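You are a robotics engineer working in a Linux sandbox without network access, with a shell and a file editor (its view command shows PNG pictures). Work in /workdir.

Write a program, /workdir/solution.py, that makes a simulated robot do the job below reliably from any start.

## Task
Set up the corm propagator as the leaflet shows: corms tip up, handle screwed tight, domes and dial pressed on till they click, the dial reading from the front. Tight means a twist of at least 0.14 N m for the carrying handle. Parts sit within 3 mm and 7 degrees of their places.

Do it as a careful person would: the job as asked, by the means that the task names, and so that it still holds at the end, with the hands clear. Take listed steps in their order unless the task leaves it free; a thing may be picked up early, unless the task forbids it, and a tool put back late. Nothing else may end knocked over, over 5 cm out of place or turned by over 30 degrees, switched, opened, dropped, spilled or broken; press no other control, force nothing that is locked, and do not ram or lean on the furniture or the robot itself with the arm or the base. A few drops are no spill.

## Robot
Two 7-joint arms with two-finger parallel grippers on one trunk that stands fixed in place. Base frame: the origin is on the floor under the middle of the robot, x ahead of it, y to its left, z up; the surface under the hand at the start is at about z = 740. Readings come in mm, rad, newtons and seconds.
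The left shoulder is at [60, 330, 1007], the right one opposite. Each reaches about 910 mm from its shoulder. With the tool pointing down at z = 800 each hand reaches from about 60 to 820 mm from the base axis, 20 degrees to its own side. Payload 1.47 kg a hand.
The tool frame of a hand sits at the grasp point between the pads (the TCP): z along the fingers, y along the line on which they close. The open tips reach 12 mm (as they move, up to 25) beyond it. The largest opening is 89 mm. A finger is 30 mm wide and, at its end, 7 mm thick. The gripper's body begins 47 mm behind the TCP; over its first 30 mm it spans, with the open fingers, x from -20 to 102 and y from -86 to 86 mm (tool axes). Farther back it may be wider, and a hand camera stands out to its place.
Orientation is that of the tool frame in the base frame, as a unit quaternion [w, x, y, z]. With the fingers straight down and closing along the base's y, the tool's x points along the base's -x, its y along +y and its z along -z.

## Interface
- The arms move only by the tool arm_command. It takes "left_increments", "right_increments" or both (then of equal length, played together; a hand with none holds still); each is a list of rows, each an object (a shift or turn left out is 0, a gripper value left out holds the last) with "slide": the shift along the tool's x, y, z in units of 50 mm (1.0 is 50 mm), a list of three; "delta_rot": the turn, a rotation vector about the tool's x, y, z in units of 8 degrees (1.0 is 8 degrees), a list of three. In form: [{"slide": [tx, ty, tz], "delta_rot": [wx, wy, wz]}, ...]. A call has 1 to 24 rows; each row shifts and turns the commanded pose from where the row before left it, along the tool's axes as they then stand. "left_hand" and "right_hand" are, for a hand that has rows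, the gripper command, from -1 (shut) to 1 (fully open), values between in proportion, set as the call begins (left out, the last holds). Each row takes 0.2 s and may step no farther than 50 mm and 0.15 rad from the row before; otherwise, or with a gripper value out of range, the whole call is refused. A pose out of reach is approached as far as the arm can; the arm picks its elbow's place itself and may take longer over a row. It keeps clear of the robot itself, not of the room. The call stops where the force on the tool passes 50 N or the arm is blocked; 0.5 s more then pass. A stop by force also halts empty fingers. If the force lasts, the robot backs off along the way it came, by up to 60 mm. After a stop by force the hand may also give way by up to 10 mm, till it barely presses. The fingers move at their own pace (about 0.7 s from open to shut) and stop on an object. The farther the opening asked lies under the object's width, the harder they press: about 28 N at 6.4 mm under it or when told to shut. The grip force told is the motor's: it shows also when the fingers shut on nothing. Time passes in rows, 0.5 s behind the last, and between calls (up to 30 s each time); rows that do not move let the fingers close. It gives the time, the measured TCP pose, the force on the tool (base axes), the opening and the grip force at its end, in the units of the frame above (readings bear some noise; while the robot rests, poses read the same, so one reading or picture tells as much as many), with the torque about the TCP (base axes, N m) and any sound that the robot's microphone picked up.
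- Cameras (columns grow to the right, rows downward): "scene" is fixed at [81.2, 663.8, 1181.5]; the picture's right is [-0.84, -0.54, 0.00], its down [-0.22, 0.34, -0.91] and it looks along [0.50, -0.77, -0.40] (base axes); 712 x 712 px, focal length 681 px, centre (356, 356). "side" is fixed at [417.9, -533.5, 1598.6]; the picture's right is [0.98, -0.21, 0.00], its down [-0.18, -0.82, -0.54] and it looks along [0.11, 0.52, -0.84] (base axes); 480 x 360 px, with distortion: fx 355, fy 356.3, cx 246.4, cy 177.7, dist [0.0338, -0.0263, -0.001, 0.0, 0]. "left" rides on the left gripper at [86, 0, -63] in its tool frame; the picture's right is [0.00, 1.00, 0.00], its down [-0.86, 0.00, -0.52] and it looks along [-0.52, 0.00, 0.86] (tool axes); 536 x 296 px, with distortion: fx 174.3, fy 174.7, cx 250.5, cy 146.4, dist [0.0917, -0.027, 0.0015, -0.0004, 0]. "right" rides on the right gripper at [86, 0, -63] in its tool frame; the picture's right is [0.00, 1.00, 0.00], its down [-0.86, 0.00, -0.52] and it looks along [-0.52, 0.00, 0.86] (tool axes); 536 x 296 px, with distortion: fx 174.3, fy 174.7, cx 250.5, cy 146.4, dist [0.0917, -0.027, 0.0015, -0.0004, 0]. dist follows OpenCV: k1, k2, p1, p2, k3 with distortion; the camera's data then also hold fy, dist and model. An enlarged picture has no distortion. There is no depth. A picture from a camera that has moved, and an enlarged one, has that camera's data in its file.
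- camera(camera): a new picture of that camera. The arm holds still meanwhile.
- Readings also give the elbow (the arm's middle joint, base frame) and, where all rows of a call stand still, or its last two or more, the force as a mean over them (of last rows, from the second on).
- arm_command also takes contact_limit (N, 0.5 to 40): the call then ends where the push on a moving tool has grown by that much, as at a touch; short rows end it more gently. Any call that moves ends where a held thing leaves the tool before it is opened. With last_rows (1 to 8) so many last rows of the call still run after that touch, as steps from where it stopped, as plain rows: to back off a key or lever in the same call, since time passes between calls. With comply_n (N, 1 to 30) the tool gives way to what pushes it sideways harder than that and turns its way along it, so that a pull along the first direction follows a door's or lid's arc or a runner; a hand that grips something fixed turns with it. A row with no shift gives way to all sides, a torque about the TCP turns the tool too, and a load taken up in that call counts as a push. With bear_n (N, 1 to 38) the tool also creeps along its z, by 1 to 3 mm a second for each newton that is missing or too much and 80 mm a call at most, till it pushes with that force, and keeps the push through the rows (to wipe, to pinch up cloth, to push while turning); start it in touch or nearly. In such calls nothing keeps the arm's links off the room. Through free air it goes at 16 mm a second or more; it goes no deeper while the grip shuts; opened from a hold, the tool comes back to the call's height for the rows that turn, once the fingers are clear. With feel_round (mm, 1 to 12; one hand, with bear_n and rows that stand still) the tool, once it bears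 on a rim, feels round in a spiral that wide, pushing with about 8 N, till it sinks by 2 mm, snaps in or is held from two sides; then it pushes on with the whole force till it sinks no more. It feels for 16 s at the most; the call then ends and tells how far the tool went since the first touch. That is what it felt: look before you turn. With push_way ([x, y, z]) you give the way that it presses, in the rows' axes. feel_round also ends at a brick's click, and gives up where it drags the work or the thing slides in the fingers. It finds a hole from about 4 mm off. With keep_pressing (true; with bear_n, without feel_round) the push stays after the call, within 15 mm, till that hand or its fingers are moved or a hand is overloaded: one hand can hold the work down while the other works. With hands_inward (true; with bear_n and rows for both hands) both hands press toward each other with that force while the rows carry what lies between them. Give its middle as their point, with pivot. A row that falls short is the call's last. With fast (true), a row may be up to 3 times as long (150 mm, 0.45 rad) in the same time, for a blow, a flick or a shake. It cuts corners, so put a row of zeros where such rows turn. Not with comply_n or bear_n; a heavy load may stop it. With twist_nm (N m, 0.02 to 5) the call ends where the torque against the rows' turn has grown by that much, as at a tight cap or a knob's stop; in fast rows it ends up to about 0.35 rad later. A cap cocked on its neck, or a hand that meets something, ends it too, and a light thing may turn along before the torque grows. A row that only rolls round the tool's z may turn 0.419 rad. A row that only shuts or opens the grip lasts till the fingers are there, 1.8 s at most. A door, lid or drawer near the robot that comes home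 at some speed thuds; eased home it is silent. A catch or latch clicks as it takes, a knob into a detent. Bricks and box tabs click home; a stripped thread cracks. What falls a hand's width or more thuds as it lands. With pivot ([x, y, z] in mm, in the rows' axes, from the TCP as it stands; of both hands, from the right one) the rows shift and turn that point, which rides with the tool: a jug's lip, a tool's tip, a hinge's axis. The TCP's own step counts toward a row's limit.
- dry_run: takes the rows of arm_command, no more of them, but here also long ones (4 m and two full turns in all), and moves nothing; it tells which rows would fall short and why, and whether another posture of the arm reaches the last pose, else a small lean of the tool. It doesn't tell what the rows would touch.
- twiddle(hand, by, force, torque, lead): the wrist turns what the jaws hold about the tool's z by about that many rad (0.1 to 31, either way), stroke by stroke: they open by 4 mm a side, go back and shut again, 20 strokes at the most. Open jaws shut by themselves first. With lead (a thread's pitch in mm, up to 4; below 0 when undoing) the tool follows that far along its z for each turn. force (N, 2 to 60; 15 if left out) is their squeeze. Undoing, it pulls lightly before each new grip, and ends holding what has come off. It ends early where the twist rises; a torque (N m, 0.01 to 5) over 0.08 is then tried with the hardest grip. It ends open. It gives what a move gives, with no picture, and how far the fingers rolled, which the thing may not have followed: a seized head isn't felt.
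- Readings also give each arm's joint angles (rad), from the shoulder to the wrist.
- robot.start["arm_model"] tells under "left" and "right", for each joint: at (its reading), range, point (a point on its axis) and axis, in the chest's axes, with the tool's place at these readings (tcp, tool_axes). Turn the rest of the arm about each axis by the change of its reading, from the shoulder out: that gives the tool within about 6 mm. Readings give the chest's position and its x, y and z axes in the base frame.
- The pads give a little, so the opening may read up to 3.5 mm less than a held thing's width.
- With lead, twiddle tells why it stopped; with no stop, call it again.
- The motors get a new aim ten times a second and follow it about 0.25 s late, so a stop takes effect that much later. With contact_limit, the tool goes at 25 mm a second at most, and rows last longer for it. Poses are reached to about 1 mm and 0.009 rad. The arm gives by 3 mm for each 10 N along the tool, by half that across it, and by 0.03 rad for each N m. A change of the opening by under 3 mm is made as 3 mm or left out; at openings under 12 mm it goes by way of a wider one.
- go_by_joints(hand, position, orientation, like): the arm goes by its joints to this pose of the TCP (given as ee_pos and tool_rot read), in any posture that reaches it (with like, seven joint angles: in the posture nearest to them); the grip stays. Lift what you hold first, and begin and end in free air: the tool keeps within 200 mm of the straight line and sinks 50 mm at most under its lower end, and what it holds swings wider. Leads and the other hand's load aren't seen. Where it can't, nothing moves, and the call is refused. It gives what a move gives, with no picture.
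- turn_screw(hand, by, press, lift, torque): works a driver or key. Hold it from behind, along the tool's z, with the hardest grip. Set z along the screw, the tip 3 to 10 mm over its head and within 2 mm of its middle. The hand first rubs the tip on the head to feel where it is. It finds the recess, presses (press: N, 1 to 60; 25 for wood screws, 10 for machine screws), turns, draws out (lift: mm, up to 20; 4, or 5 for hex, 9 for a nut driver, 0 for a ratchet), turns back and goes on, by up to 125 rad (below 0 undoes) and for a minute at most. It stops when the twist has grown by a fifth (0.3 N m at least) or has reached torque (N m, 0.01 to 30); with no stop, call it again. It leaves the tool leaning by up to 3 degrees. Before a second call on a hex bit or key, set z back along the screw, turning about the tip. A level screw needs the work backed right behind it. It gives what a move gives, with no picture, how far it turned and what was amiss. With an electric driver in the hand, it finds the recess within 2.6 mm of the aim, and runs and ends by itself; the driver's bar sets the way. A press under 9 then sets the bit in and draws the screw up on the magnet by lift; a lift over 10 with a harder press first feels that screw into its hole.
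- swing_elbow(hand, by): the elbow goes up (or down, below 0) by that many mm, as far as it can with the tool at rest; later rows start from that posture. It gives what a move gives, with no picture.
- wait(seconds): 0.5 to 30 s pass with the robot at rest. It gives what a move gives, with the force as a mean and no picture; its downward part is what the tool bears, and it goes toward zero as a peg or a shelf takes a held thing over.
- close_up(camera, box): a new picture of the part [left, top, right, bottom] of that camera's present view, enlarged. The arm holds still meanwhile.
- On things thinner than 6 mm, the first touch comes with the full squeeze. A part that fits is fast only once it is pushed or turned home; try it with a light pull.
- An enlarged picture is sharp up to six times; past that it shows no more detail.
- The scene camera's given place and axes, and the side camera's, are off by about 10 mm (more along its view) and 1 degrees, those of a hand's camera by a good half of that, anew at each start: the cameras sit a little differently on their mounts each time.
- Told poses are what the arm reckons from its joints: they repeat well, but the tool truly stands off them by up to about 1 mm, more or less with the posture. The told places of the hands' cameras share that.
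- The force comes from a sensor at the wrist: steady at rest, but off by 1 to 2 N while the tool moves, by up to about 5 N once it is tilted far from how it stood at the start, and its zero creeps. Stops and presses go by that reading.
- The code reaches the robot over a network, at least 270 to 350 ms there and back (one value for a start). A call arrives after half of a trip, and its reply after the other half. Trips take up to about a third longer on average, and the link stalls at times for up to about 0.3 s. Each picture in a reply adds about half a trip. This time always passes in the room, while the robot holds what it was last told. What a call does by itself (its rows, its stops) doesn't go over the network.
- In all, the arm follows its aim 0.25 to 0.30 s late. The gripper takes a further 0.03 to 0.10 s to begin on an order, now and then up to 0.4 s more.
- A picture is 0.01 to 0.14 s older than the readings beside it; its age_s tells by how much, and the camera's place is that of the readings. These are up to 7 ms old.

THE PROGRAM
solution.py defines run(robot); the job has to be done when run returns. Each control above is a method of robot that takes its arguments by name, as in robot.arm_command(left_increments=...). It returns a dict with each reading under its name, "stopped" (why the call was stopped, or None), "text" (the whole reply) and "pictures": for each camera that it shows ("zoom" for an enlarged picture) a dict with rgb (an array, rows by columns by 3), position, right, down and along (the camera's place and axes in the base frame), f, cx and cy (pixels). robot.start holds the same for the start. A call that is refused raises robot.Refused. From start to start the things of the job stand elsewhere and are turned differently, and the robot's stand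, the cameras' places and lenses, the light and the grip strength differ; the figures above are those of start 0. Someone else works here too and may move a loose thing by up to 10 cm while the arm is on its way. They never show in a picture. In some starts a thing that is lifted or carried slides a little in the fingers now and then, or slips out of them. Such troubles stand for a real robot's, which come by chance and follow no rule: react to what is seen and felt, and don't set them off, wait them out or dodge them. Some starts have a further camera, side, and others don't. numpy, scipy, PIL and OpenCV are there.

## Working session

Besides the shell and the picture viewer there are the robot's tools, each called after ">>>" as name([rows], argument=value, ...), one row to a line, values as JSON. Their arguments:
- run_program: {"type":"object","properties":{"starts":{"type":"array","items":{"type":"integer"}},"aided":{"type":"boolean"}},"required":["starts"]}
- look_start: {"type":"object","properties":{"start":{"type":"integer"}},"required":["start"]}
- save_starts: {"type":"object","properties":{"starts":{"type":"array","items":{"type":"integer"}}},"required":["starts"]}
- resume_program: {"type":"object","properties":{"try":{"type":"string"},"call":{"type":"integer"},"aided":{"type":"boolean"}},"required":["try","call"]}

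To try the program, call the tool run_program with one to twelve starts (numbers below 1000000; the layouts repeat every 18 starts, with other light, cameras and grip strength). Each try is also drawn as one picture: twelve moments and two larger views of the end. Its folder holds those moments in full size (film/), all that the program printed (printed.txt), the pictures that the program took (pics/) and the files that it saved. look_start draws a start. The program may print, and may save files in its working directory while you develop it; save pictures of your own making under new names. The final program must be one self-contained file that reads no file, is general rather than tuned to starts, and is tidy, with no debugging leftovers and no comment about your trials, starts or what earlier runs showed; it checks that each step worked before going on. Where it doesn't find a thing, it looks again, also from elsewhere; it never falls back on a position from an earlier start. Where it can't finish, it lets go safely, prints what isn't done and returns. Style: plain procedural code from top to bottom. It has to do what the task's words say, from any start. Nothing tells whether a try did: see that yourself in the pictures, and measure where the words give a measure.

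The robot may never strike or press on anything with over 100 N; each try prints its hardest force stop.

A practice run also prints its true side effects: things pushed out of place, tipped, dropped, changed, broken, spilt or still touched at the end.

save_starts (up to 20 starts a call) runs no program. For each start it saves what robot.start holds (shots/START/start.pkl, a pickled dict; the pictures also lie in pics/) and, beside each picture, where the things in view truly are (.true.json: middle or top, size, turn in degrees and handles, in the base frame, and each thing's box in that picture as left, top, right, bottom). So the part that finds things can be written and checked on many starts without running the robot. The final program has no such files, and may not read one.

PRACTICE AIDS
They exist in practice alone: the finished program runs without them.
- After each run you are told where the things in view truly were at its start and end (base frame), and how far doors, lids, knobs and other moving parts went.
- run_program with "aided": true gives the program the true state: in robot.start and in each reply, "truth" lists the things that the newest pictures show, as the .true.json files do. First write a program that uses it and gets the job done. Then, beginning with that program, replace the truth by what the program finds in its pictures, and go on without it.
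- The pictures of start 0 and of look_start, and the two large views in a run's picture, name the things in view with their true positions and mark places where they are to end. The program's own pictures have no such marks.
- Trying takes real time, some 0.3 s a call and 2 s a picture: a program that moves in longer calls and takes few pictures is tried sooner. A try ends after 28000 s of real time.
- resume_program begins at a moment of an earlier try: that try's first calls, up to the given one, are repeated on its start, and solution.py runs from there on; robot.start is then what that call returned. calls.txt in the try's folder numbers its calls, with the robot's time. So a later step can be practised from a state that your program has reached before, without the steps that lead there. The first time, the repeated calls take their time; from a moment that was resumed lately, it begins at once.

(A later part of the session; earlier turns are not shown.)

```bash
cd /workdir && cat p8_run.py p7_parts.py
```

```text
# ---------------------------------------------------------------- the job
def seats():
    """The leaflet's parts and their seats in order: the back row first, and first the side far from the tray."""
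    from_left, from_right = (3, 2, 1, 0), (2, 3, 0, 1)
    steps = ([("handle", PLATE * UP), ("dial", DIAL_RING)] + [("cup", RINGS[i]) for i in from_left]
             + [("dark corm" if RINGS[i][0] < 0 else "pale corm", RINGS[i] + 25 * UP) for i in from_left]
             + [("dome", RINGS[i] + 30 * UP) for i in from_right]
             + [("black label" if SLOTS[i][0] < 0 else "white label", SLOTS[i]) for i in from_right])
    return [{"name": name, "kind": name.split()[-1], "p": p, "R": np.eye(3), "tries": 0} for name, p in steps]


def tray_of(name):
    return next(tray for tray in KIT if name in KIT[tray])


def standing(name, viewpoint):
    """The parts of that name that a new look shows standing on their tray."""
    survey(tray_of(name), viewpoint)
    return [part for part in loose() if part["name"] == name and not part.get("unseen")]


def all_on_tray(name):
    return len(standing(name, VIEWPOINTS[0])) == left_to_seat(tray_of(name))[name]


def fetch(seat):
    """Takes a part for the seat from its tray. Tells the hand that has it and its yaw for the seat, or None."""
    name, tray = seat["name"], tray_of(seat["name"])
    for viewpoint in VIEWPOINTS[:1] + VIEWPOINTS:
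        choice = plan(standing(name, viewpoint), placed(STATE["base"], seat))
        if choice and pick(*choice[:4]):
            return choice[0], choice[4]
    seat["astray"] = STATE["trays"][tray]["p"]
    STATE["loose"][tray] = [part for part in STATE["loose"][tray] if part["name"] != name]
    return None


def sits_well(hand, seat):
    """Whether a close look, or else looks from three sides, show the part right in its seat."""
    if in_seat(hand, seat):
        return True
    part = see_stray(hand, placed(STATE["base"], seat))
    return bool(part) and is_sunk(part, seat)


def check_corms():
    """Looks at the corms that stand open in their cups, and takes the first one that has been knocked off the list."""
    for seat in [seat for seat in STATE["seated"] if seat["kind"] == "corm" and not is_seated("dome", seat["p"])]:
        spot = to_world(STATE["base"], seat["p"])
        hand = hand_for(spot)
        use(hand)
        look_from(hand, spot, 20, 0, 130, 0)
        see_base(hand, spot)
        STATE["seated"] = [other for other in STATE["seated"] if other is not seat]
        if not sits_well(hand, seat):
            seat["astray"] = spot
            return
        STATE["seated"].append(seat)


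def fit_part(seat):
    """Makes one try at filling a seat, and tells whether it worked. A part that gets away is noted as astray."""
    print("=====", seat["name"], seat["p"], STATE["reply"]["time_s"])  #dbg
    if "astray" in seat:
        part = find_stray(seat["name"], seat["astray"])
        if seat["kind"] in RESTING and is_sunk(part, seat):
            return True
        taken = recover(part, seat)
    else:
        taken = fetch(seat)
    if not taken:
        return False
    hand, yaw = taken
    dev_drop(hand, seat, yaw)  #dbg
    if not insert(hand, seat, yaw):
        print("LOST" if lost(hand) else "PUT BACK", seat["name"], carried(hand)["p"].round())  #dbg
        fell_at_seat = lost(hand) and np.linalg.norm((to_local(STATE["base"], carried(hand)["p"]) - seat["p"])[:2]) < 30
        seat["tries"] += 2 * holding(hand)
        put_down(hand)
        seat["astray"] = ARMS[hand]["p"]
        if fell_at_seat:
            return seat["kind"] in RESTING and sits_well(hand, seat)
        if all_on_tray(seat["name"]):
            del seat["astray"]
        return False
    if seat["kind"] == "handle" and not tighten(hand):
        raise RuntimeError("the handle isn't tight")
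    let_go(hand)
    seat["astray"] = ARMS[hand]["p"]
    if seat["kind"] == "handle" or sits_well(hand, seat):
        return True
    if seat["kind"] in CLICKING:
        print("A %s clicked home, but the picture doesn't show it straight." % seat["name"])
    return seat["kind"] in CLICKING


def look_things_over():
    if RESUME: return  #dbg
    for hand in ARMS:
        park(hand)
    for name, hand in NEAR_HAND.items():
        use(hand)
        calibrate(hand)
        find_tray(name)
    for name in ("purple tray", "brown tray"):
        survey(name, VIEWPOINTS[0])
    set_base(10)


def build(todo):
    """Fills the seats in order. After a mishap, the corms are checked before the work goes on."""
    while True:
        seat = next((seat for seat in todo if not is_seated(seat["kind"], seat["p"])), None)
        if not seat:
            return
        seat["tries"] += 1
        if seat["tries"] > 12:
            raise RuntimeError("a %s couldn't be fitted" % seat["name"])
        if "astray" not in seat: checkpoint(str(len(STATE["seated"])))  #dbg
        set_base(30)
        if fit_part(seat):
            del seat["astray"]
            STATE["seated"].append(seat)
            if seat["kind"] == "handle":
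                find_base("right")
                set_base(10)
        if seat["tries"] > 1 or "astray" in seat:
            check_corms()


def clear_hands():
    """Sets down whatever is still held and takes both hands away from the work."""
    for hand in ARMS:
        if "held" in ARMS[hand]:
            use(hand)
            put_down(hand)
    for hand in ARMS:
        park(hand)


def run(robot):
    begin(robot)
    todo = seats()
    if "ASTRAY" in globals(): todo[len(STATE["seated"])]["astray"] = np.array(ASTRAY, float)  #dbg
    try:
        look_things_over()
        build(todo)
        find_base("right")
        print("All parts are fitted.")
    except (RuntimeError, robot.Refused) as trouble:
        print("Stopped:", trouble)
        print("Not done:", ", ".join(seat["name"] for seat in todo if not is_seated(seat["kind"], seat["p"])))
    try:
        clear_hands()
    except robot.Refused as trouble:
        print("The hands couldn't be parked:", trouble)


# ---------------------------------------------------------------- taking and fitting a part
# How high over its seat a part's foot meets the mouth of the seat, and under what height it is surely inside.
MOUTHS = {"handle": (12, 8.5), "dial": (6, 3.5), "cup": (11, 5.5), "corm": (9, 6), "dome": (6, 3.5), "label": (16, 8)}
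CLICKING, RESTING = ("dial", "dome"), ("cup", "corm", "label")
# Where to try a seat, one after the other: along the pads and across them. The first tries allow for a slide
# in the fingers that the picture shows, the later ones go by the grip as it was taken.
TRIES_BY_SIGHT = [(0, 0), (0, 0), (1.2, 0), (-1.2, 0), (0, 1), (0, -1)]
TRIES_BY_GRIP = [(0, 0), (2.5, 0), (-2.5, 0), (4, 0), (-4, 0)]


def extent(part, margin):
    """Points round a part, to aim a picture by."""
    return ball(middle_of(part), max(height_of(part["kind"]), 45) + margin)


def holding(hand):
    return "held" in ARMS[hand] and not lost(hand)


def turn_between(part, goal):
    """The turn that a keyed part needs to stand like the goal."""
    angle = yaw_of(goal["R"]) - yaw_of(part["R"])
    return {"dial": wrap(angle), "label": wrap(2 * angle) / 2}.get(part["kind"], 0)


def see_part(hand, part, others):
    """A loose part as a close look shows it, or None if it isn't there."""
    view, flat = look(hand, extent(part, 35)), part["kind"] == "label"
    guesses = [dict(part, p=part["p"] + shift, R=part["R"] @ turn(angle))
               for shift in np.r_[disc(0, 4, 4), [(0, 0, 0)]] for angle in ((0, -18, 18) if flat else (0,))]
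    spread = (3, 3, 0.1, 0, 0, 8 * flat)
    for stand in (STANDS.get(part["kind"], []), []):
        fits = [fit(dict(guess, parts=stand), [view], spread, (4, 2.5, 1.5, 0.8), others) for guess in guesses]
        seen = dict(fit(max(fits, key=lambda one: one["match"]), [view], spread, (1.5, 0.8, 0.8), others), parts=[])
        score = search(view, part["name"], seen["p"], (0, 0), 2, [seen["R"]], 1)[0]["score"]
        show("hover", view, [dict(seen, parts=stand)], others); print("hover", part["name"], "%.2f" % score, fmt(seen), "moved", (seen["p"] - part["p"]).round(1), true(seen))  #dbg
        if seen["match"] > 0.62 + 0.13 * flat and score > 0.6 * LEAST_SCORE[part["kind"]]:
            return read_dial(view, seen) if part["kind"] == "dial" else seen
    return None


def grasp(hand, part, p, width, spare=0):
    """Goes down to p, or till it touches within 'spare' of it, and tells whether the fingers shut on the part."""
    arm, opening = ARMS[hand], ARMS[hand]["gap"]
    settle(hand, p + 32 * UP)
    unladen = arm["force"][2]
    if move(hand, p, step=3 if spare else 4, contact_limit=4)["stopped"]:
        st(hand, "bumped %.1f" % (arm["p"][2] - p[2]))  #dbg
        if arm["p"][2] - p[2] > 1.4 * spare:
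            rise(hand, 40)
            return False
        move(hand, arm["p"] + 0.4 * UP)
    move(hand, gap=0)
    st(hand, "shut")  #dbg
    if abs(arm["gap"] - width) > min(max(2.5, width / 10), width / 2):
        move(hand, gap=opening)
        rise(hand, 40, step=10)
        return False
    arm["held"] = dict(relative(arm, part), opening=opening, unladen=unladen)
    arm["held"]["p"][1] *= abs(arm["held"]["p"][1]) > 3
    return True


def let_go(hand):
    move(hand, gap=ARMS[hand].pop("held")["opening"])
    rise(hand, 40, step=10)


def lift(hand):
    """Draws the held part up and tells whether it came free. If the weight of its holder is felt, it is set back."""
    arm, start = ARMS[hand], ARMS[hand]["aim"]
    most = {"label": 1.2, "handle": 2.0}.get(arm["held"]["kind"], 1.5)
    for by in (8, 22):
        rise(hand, by, step=6)
        st(hand, "lift %s load %.2f" % (arm["held"]["kind"], arm["held"]["unladen"] - arm["force"][2]))  #dbg
        if arm["held"]["unladen"] - arm["force"][2] > most:
            move(hand, start, step=2, contact_limit=5)
            st(hand, "STUCK")  #dbg
            let_go(hand)
            return False
    return True


def pick(hand, part, yaw, tilt):
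    """Takes up a loose part, if a close look finds it where it was seen."""
    arm, kind = ARMS[hand], part["kind"]
    others = [other for other in loose() + seated() if other is not part]
    use(hand)
    if not travel(hand, grip_point(part, yaw, tilt) + 40 * UP, yaw, tilt, GRIPS[kind][2]):
        return False
    seen = see_part(hand, part, others)
    if not seen:
        return False
    yaw = arm["yaw"] + turn_between(part, seen)
    p = grip_point(seen, yaw, tilt)
    move(hand, p + 32 * UP, yaw)
    if not grasp(hand, seen, p, GRIPS[kind][1]) or not lift(hand):
        return False
    if kind == "label":
        arm["held"]["R"] = arm["R"].T @ turn(np.degrees(np.arctan2(-arm["R"][0, 1], arm["R"][1, 1])))
    STATE["loose"] = {tray: [other for other in parts if other is not part] for tray, parts in STATE["loose"].items()}
    STATE["stands"] += [placed(seen, stand) for stand in STANDS.get(kind, [])]
    return True


def upright_tilt(hand):
    """The hand's tilt at which the held part stands upright."""
    axis = ARMS[hand]["held"]["R"][:, 2]
    return np.degrees(np.arctan2(-axis[0], -axis[2]))


def carry(hand, p, yaw, tilt):
    """Brings the held part's foot to p, and tells whether it got there."""
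    return holding(hand) and travel(hand, p - orient(yaw, tilt) @ ARMS[hand]["held"]["p"], yaw, tilt)


def lower(hand, goal, height, limit):
    """Lowers the held part to that height over the goal, or till it meets something. Tells its height then."""
    arm = ARMS[hand]
    move(hand, arm["aim"] + (goal["p"][2] + height - carried(hand)["p"][2]) * UP, step=1.3, contact_limit=limit)
    st(hand, "lower %s" % (carried(hand)["p"] - goal["p"]).round(1))  #dbg
    return carried(hand)["p"][2] - goal["p"][2]


def lay_on_tray(hand):
    """Lowers the held part onto the clearest spot of a tray; one that hangs head down is laid on its side."""
    arm, things = ARMS[hand], columns()
    points, top = hand_points(arm["held"]["opening"], arm["held"]), -arm["held"]["R"][2, 2]
    tilt = upright_tilt(hand) if top > 0.8 else -65 * (top < -0.6)
    lowest = (points @ orient(0, tilt)[2]).min()
    poses = [(to_world(tray, (x, y, 16 - lowest)), yaw) for tray in STATE["trays"].values()
             for x in range(-90, 91, 30) for y in range(-75, 76, 30) for yaw in range(0, 360, 45)]
    merits = [min(clearance(points, p, orient(yaw, tilt), things), 25) - strain(hand, p, yaw, tilt) for p, yaw in poses]
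    p, yaw = poses[np.argmax(merits + RANDOM.uniform(0, 3, len(poses)))]
    print("put down", p.round(), yaw, tilt, max(merits))  #dbg
    if travel(hand, p + 10 * UP, yaw, tilt):
        move(hand, p - 25 * UP, step=2, contact_limit=3)
        st(hand, "put down")  #dbg


def put_down(hand):
    if holding(hand):
        lay_on_tray(hand)
    let_go(hand)


def see_held(hand, view, trust):
    """Notes where the held part is, if the picture shows that it has slid or turned between the pads.
    The less trust there is in the grip, the more readily the picture is believed."""
    arm, part = ARMS[hand], carried(hand)
    pads = to_world(arm, (tip_z(arm["gap"]) - 8) * UP)

    def merit(one):
        return one["match"] - 0.008 * trust * np.linalg.norm(one["p"] - part["p"])

    def best(guesses, spread):
        fits = [fit(guess, [view], spread, (3, 2, 1.2, 0.8), seated(), arm["R"], pads) for guess in guesses]
        return max(fits, key=merit)

    slides = [dict(part, p=part["p"] + slide * arm["R"][:, 2]) for slide in (0, -3, 3, -6, 6, 9)]
    found = best(slides, (0.5, 0.5, 3, 1, 1, 0))
    if found["match"] < 0.8:
        E, edges, guesses = visible_edges(view, part, []), evidence(view, view["f"] / 130)[0], []
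        shifts = 1.5 * (np.indices((17, 1, 13)).reshape(3, -1).T - (8, 0, 4)) @ arm["R"].T + pads
        for lean in range(-21, 22, 3):
            R = Rot.from_rotvec(lean * arm["R"][:, 1], degrees=True).as_matrix()
            score = edge_score(view, edges, shifts[:, None] + (E[:, :3] - pads) @ R.T, E[:, 3:6] @ R.T)
            guesses.append(dict(part, p=shifts[score.argmax()] + R @ (part["p"] - pads), R=R @ part["R"]))
        turned = best(guesses, (2, 0.5, 2, 2, 3, 0))
        print("   wide", fmt(turned), ((turned["p"] - part["p"]) @ arm["R"]).round(1), "narrow %.2f" % found["match"])  #dbg
        found = turned if merit(turned) > merit(found) + 0.04 * trust else found
    slid = found["match"] > 0.6 + 0.1 * trust and found["count"] > 20 and np.linalg.norm(found["p"] - part["p"]) > 1.8
    print("carried", fmt(found), "SLID" * int(slid), ((found["p"] - part["p"]) @ arm["R"]).round(1), true(part))  #dbg
    if slid:
        arm["held"] = relative(arm, found)


def see_seat(hand, view, seat):
    """Where the seat is now, by a close look from over it."""
    goal = placed(STATE["base"], seat)
    cups = [cup for cup in seated() if cup["kind"] == "cup" and np.linalg.norm((cup["p"] - goal["p"])[:2]) < 10]
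    holder = cups[0] if cups else dict(STATE["base"], parts=[])
    others = [other for other in seated() if not cups or np.linalg.norm((other["p"] - holder["p"])) > 1]
    others += [carried(hand)] + [STATE["base"]] * len(cups)
    near = fit(holder, [view], (1, 1, 0.2, 0, 0, 0), (2, 1.2, 0.8), others)
    print("near", fmt(near), "off", (near["p"] - holder["p"]).round(1), true(near)); show("seat", view, [carried(hand), near])  #dbg
    goal["p"] += (near["p"] - holder["p"]) * (near["match"] > 0.5)
    goal["p"][2] = TABLE + seat["p"][2]
    return goal


def screw_in(hand, goal):
    """Starts the handle on its thread, with a new grip if it sits askew."""
    arm = ARMS[hand]
    if abs(arm["held"]["p"][0]) > 1.5 or abs(upright_tilt(hand)) > 2:
        on_stud = dict(goal, p=np.r_[goal["p"][:2], carried(hand)["p"][2]])
        move(hand, arm["p"], gap=GRIPS["handle"][2])
        move(hand, grip_point(on_stud, 0, 0), tilt=0, step=4)
        move(hand, gap=0)
        st(hand, "regrip")  #dbg
        arm["held"].update(relative(arm, on_stud))
    move(hand, yaw=arm["yaw"] - 300, bear_n=4, twist_nm=0.1)
    st(hand, "rolled %s" % (carried(hand)["p"] - goal["p"]).round(1))  #dbg


def tighten(hand):
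    for _ in range(4):
        reply = note(STATE["robot"].twiddle(hand=hand, by=12, force=15, torque=0.22, lead=1.5))
        take_aim_from_reading(hand)
        st(hand, "twiddle")  #dbg
        if reply["stopped"]:
            return "rose to the torque" in reply["stopped"]
    return False


def push_home(hand, goal):
    """Lowers the held part into its seat and tells whether it went home."""
    kind = goal["kind"]
    mouth, inside = MOUTHS[kind]
    if not settle(hand, goal["p"] + (mouth + 5) * UP, ARMS[hand]["held"]["p"], contact_limit=4):
        return False
    height = lower(hand, goal, -7, 3)
    if height > 1.5 and kind != "handle":
        height = lower(hand, goal, -7, 7)
    if height > inside or not holding(hand):
        return False
    if kind == "handle":
        screw_in(hand, goal)
    if kind in CLICKING and "snap" not in STATE["reply"]["text"]:
        lower(hand, goal, -14, 26)
        return "snap" in STATE["reply"]["text"]
    return True


def hover_over(hand, seat, height, yaw, tilt):
    """Carries the held part to that height over its seat, and after the base if that has moved."""
    for _ in range(3):
        spot = to_world(STATE["base"], seat["p"])
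        if not carry(hand, spot + height * UP, yaw, tilt):
            return False
        if see_base(hand, spot):
            return True
        find_base(hand)
    return False


def insert(hand, seat, yaw):
    """Carries the held part to its seat and fits it there; where it meets the rim, it lifts and tries anew."""
    arm, kind = ARMS[hand], seat["kind"]
    gripped, planned_tilt = arm["held"], upright_tilt(hand)
    height, tilt = 45 if kind == "dome" else MOUTHS[kind][0] + 15, planned_tilt
    for count, (along, across) in enumerate(TRIES_BY_SIGHT + TRIES_BY_GRIP):
        if not hover_over(hand, seat, height, yaw, tilt):
            return False
        view = look(hand, np.r_[extent(carried(hand), 12), ball(to_world(STATE["base"], seat["p"]), 55)])
        arm["held"] = gripped
        if count < len(TRIES_BY_SIGHT) and kind != "corm":  # too little of a corm shows between the fingers
            see_held(hand, view, 0.3 if count else 1)
        goal = see_seat(hand, view, seat)
        goal["p"] += turn(arm["yaw"]) @ (along, across, 0)
        yaw, tilt = arm["yaw"] + turn_between(carried(hand), goal), upright_tilt(hand)
        if comfort(hand, goal, yaw, tilt, hand_points(gripped["opening"]), columns(goal["p"])) < -50:
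            tilt = planned_tilt
        if not carry(hand, goal["p"] + height * UP, yaw, tilt):
            return False
        home = push_home(hand, goal)
        move(hand, arm["p"])
        if home:
            return True
        print("RETRY", seat["name"], along, across)  #dbg
        rise(hand, goal["p"][2] + height - carried(hand)["p"][2], step=5)
    return False


def stands_straight(part, goal):
    return lean_of(part["R"]) < 6 and abs(turn_between(part, goal)) < 6


def is_sunk(part, seat):
    """Whether a part that was seen from several sides stands straight and right down in its seat."""
    goal = placed(STATE["base"], seat)
    beside, over = np.linalg.norm((part["p"] - goal["p"])[:2]), part["p"][2] - TABLE - seat["p"][2]
    return stands_straight(part, goal) and beside < 5 and abs(over) < 2.5


def in_seat(hand, seat):
    """Looks whether a part sits as it should. A label has some play in its slot."""
    goal, flat = placed(STATE["base"], seat), seat["kind"] == "label"
    view, others = look(hand, extent(goal, 25)), seated() + [STATE["base"]]
    leans = Rot.from_euler("xy", [(0, 0)] + [(3.5 * i, 3 * j) for i, j in CORNERS] * flat, degrees=True).as_matrix()
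    part = max((fit(dict(goal, R=goal["R"] @ lean), [view], (2, 2, 1, 2, 2, 2 * flat), (3, 2, 1.2, 0.8), others)
                for lean in leans), key=lambda one: one["match"])
    part = read_dial(view, part) if seat["kind"] == "dial" else part
    show("done", view, [part], others); print("DONE", seat["name"], fmt(part), "off", (part["p"] - goal["p"]).round(1), "twist %.1f" % turn_between(part, goal), stands_straight(part, goal) and np.linalg.norm(middle_of(part) - middle_of(goal)) < 2.8, true(part))  #dbg
    off = np.linalg.norm(middle_of(part) - middle_of(goal))
    return part["match"] > (0.78 if flat else 0.5) and stands_straight(part, goal) and off < 2.8
```

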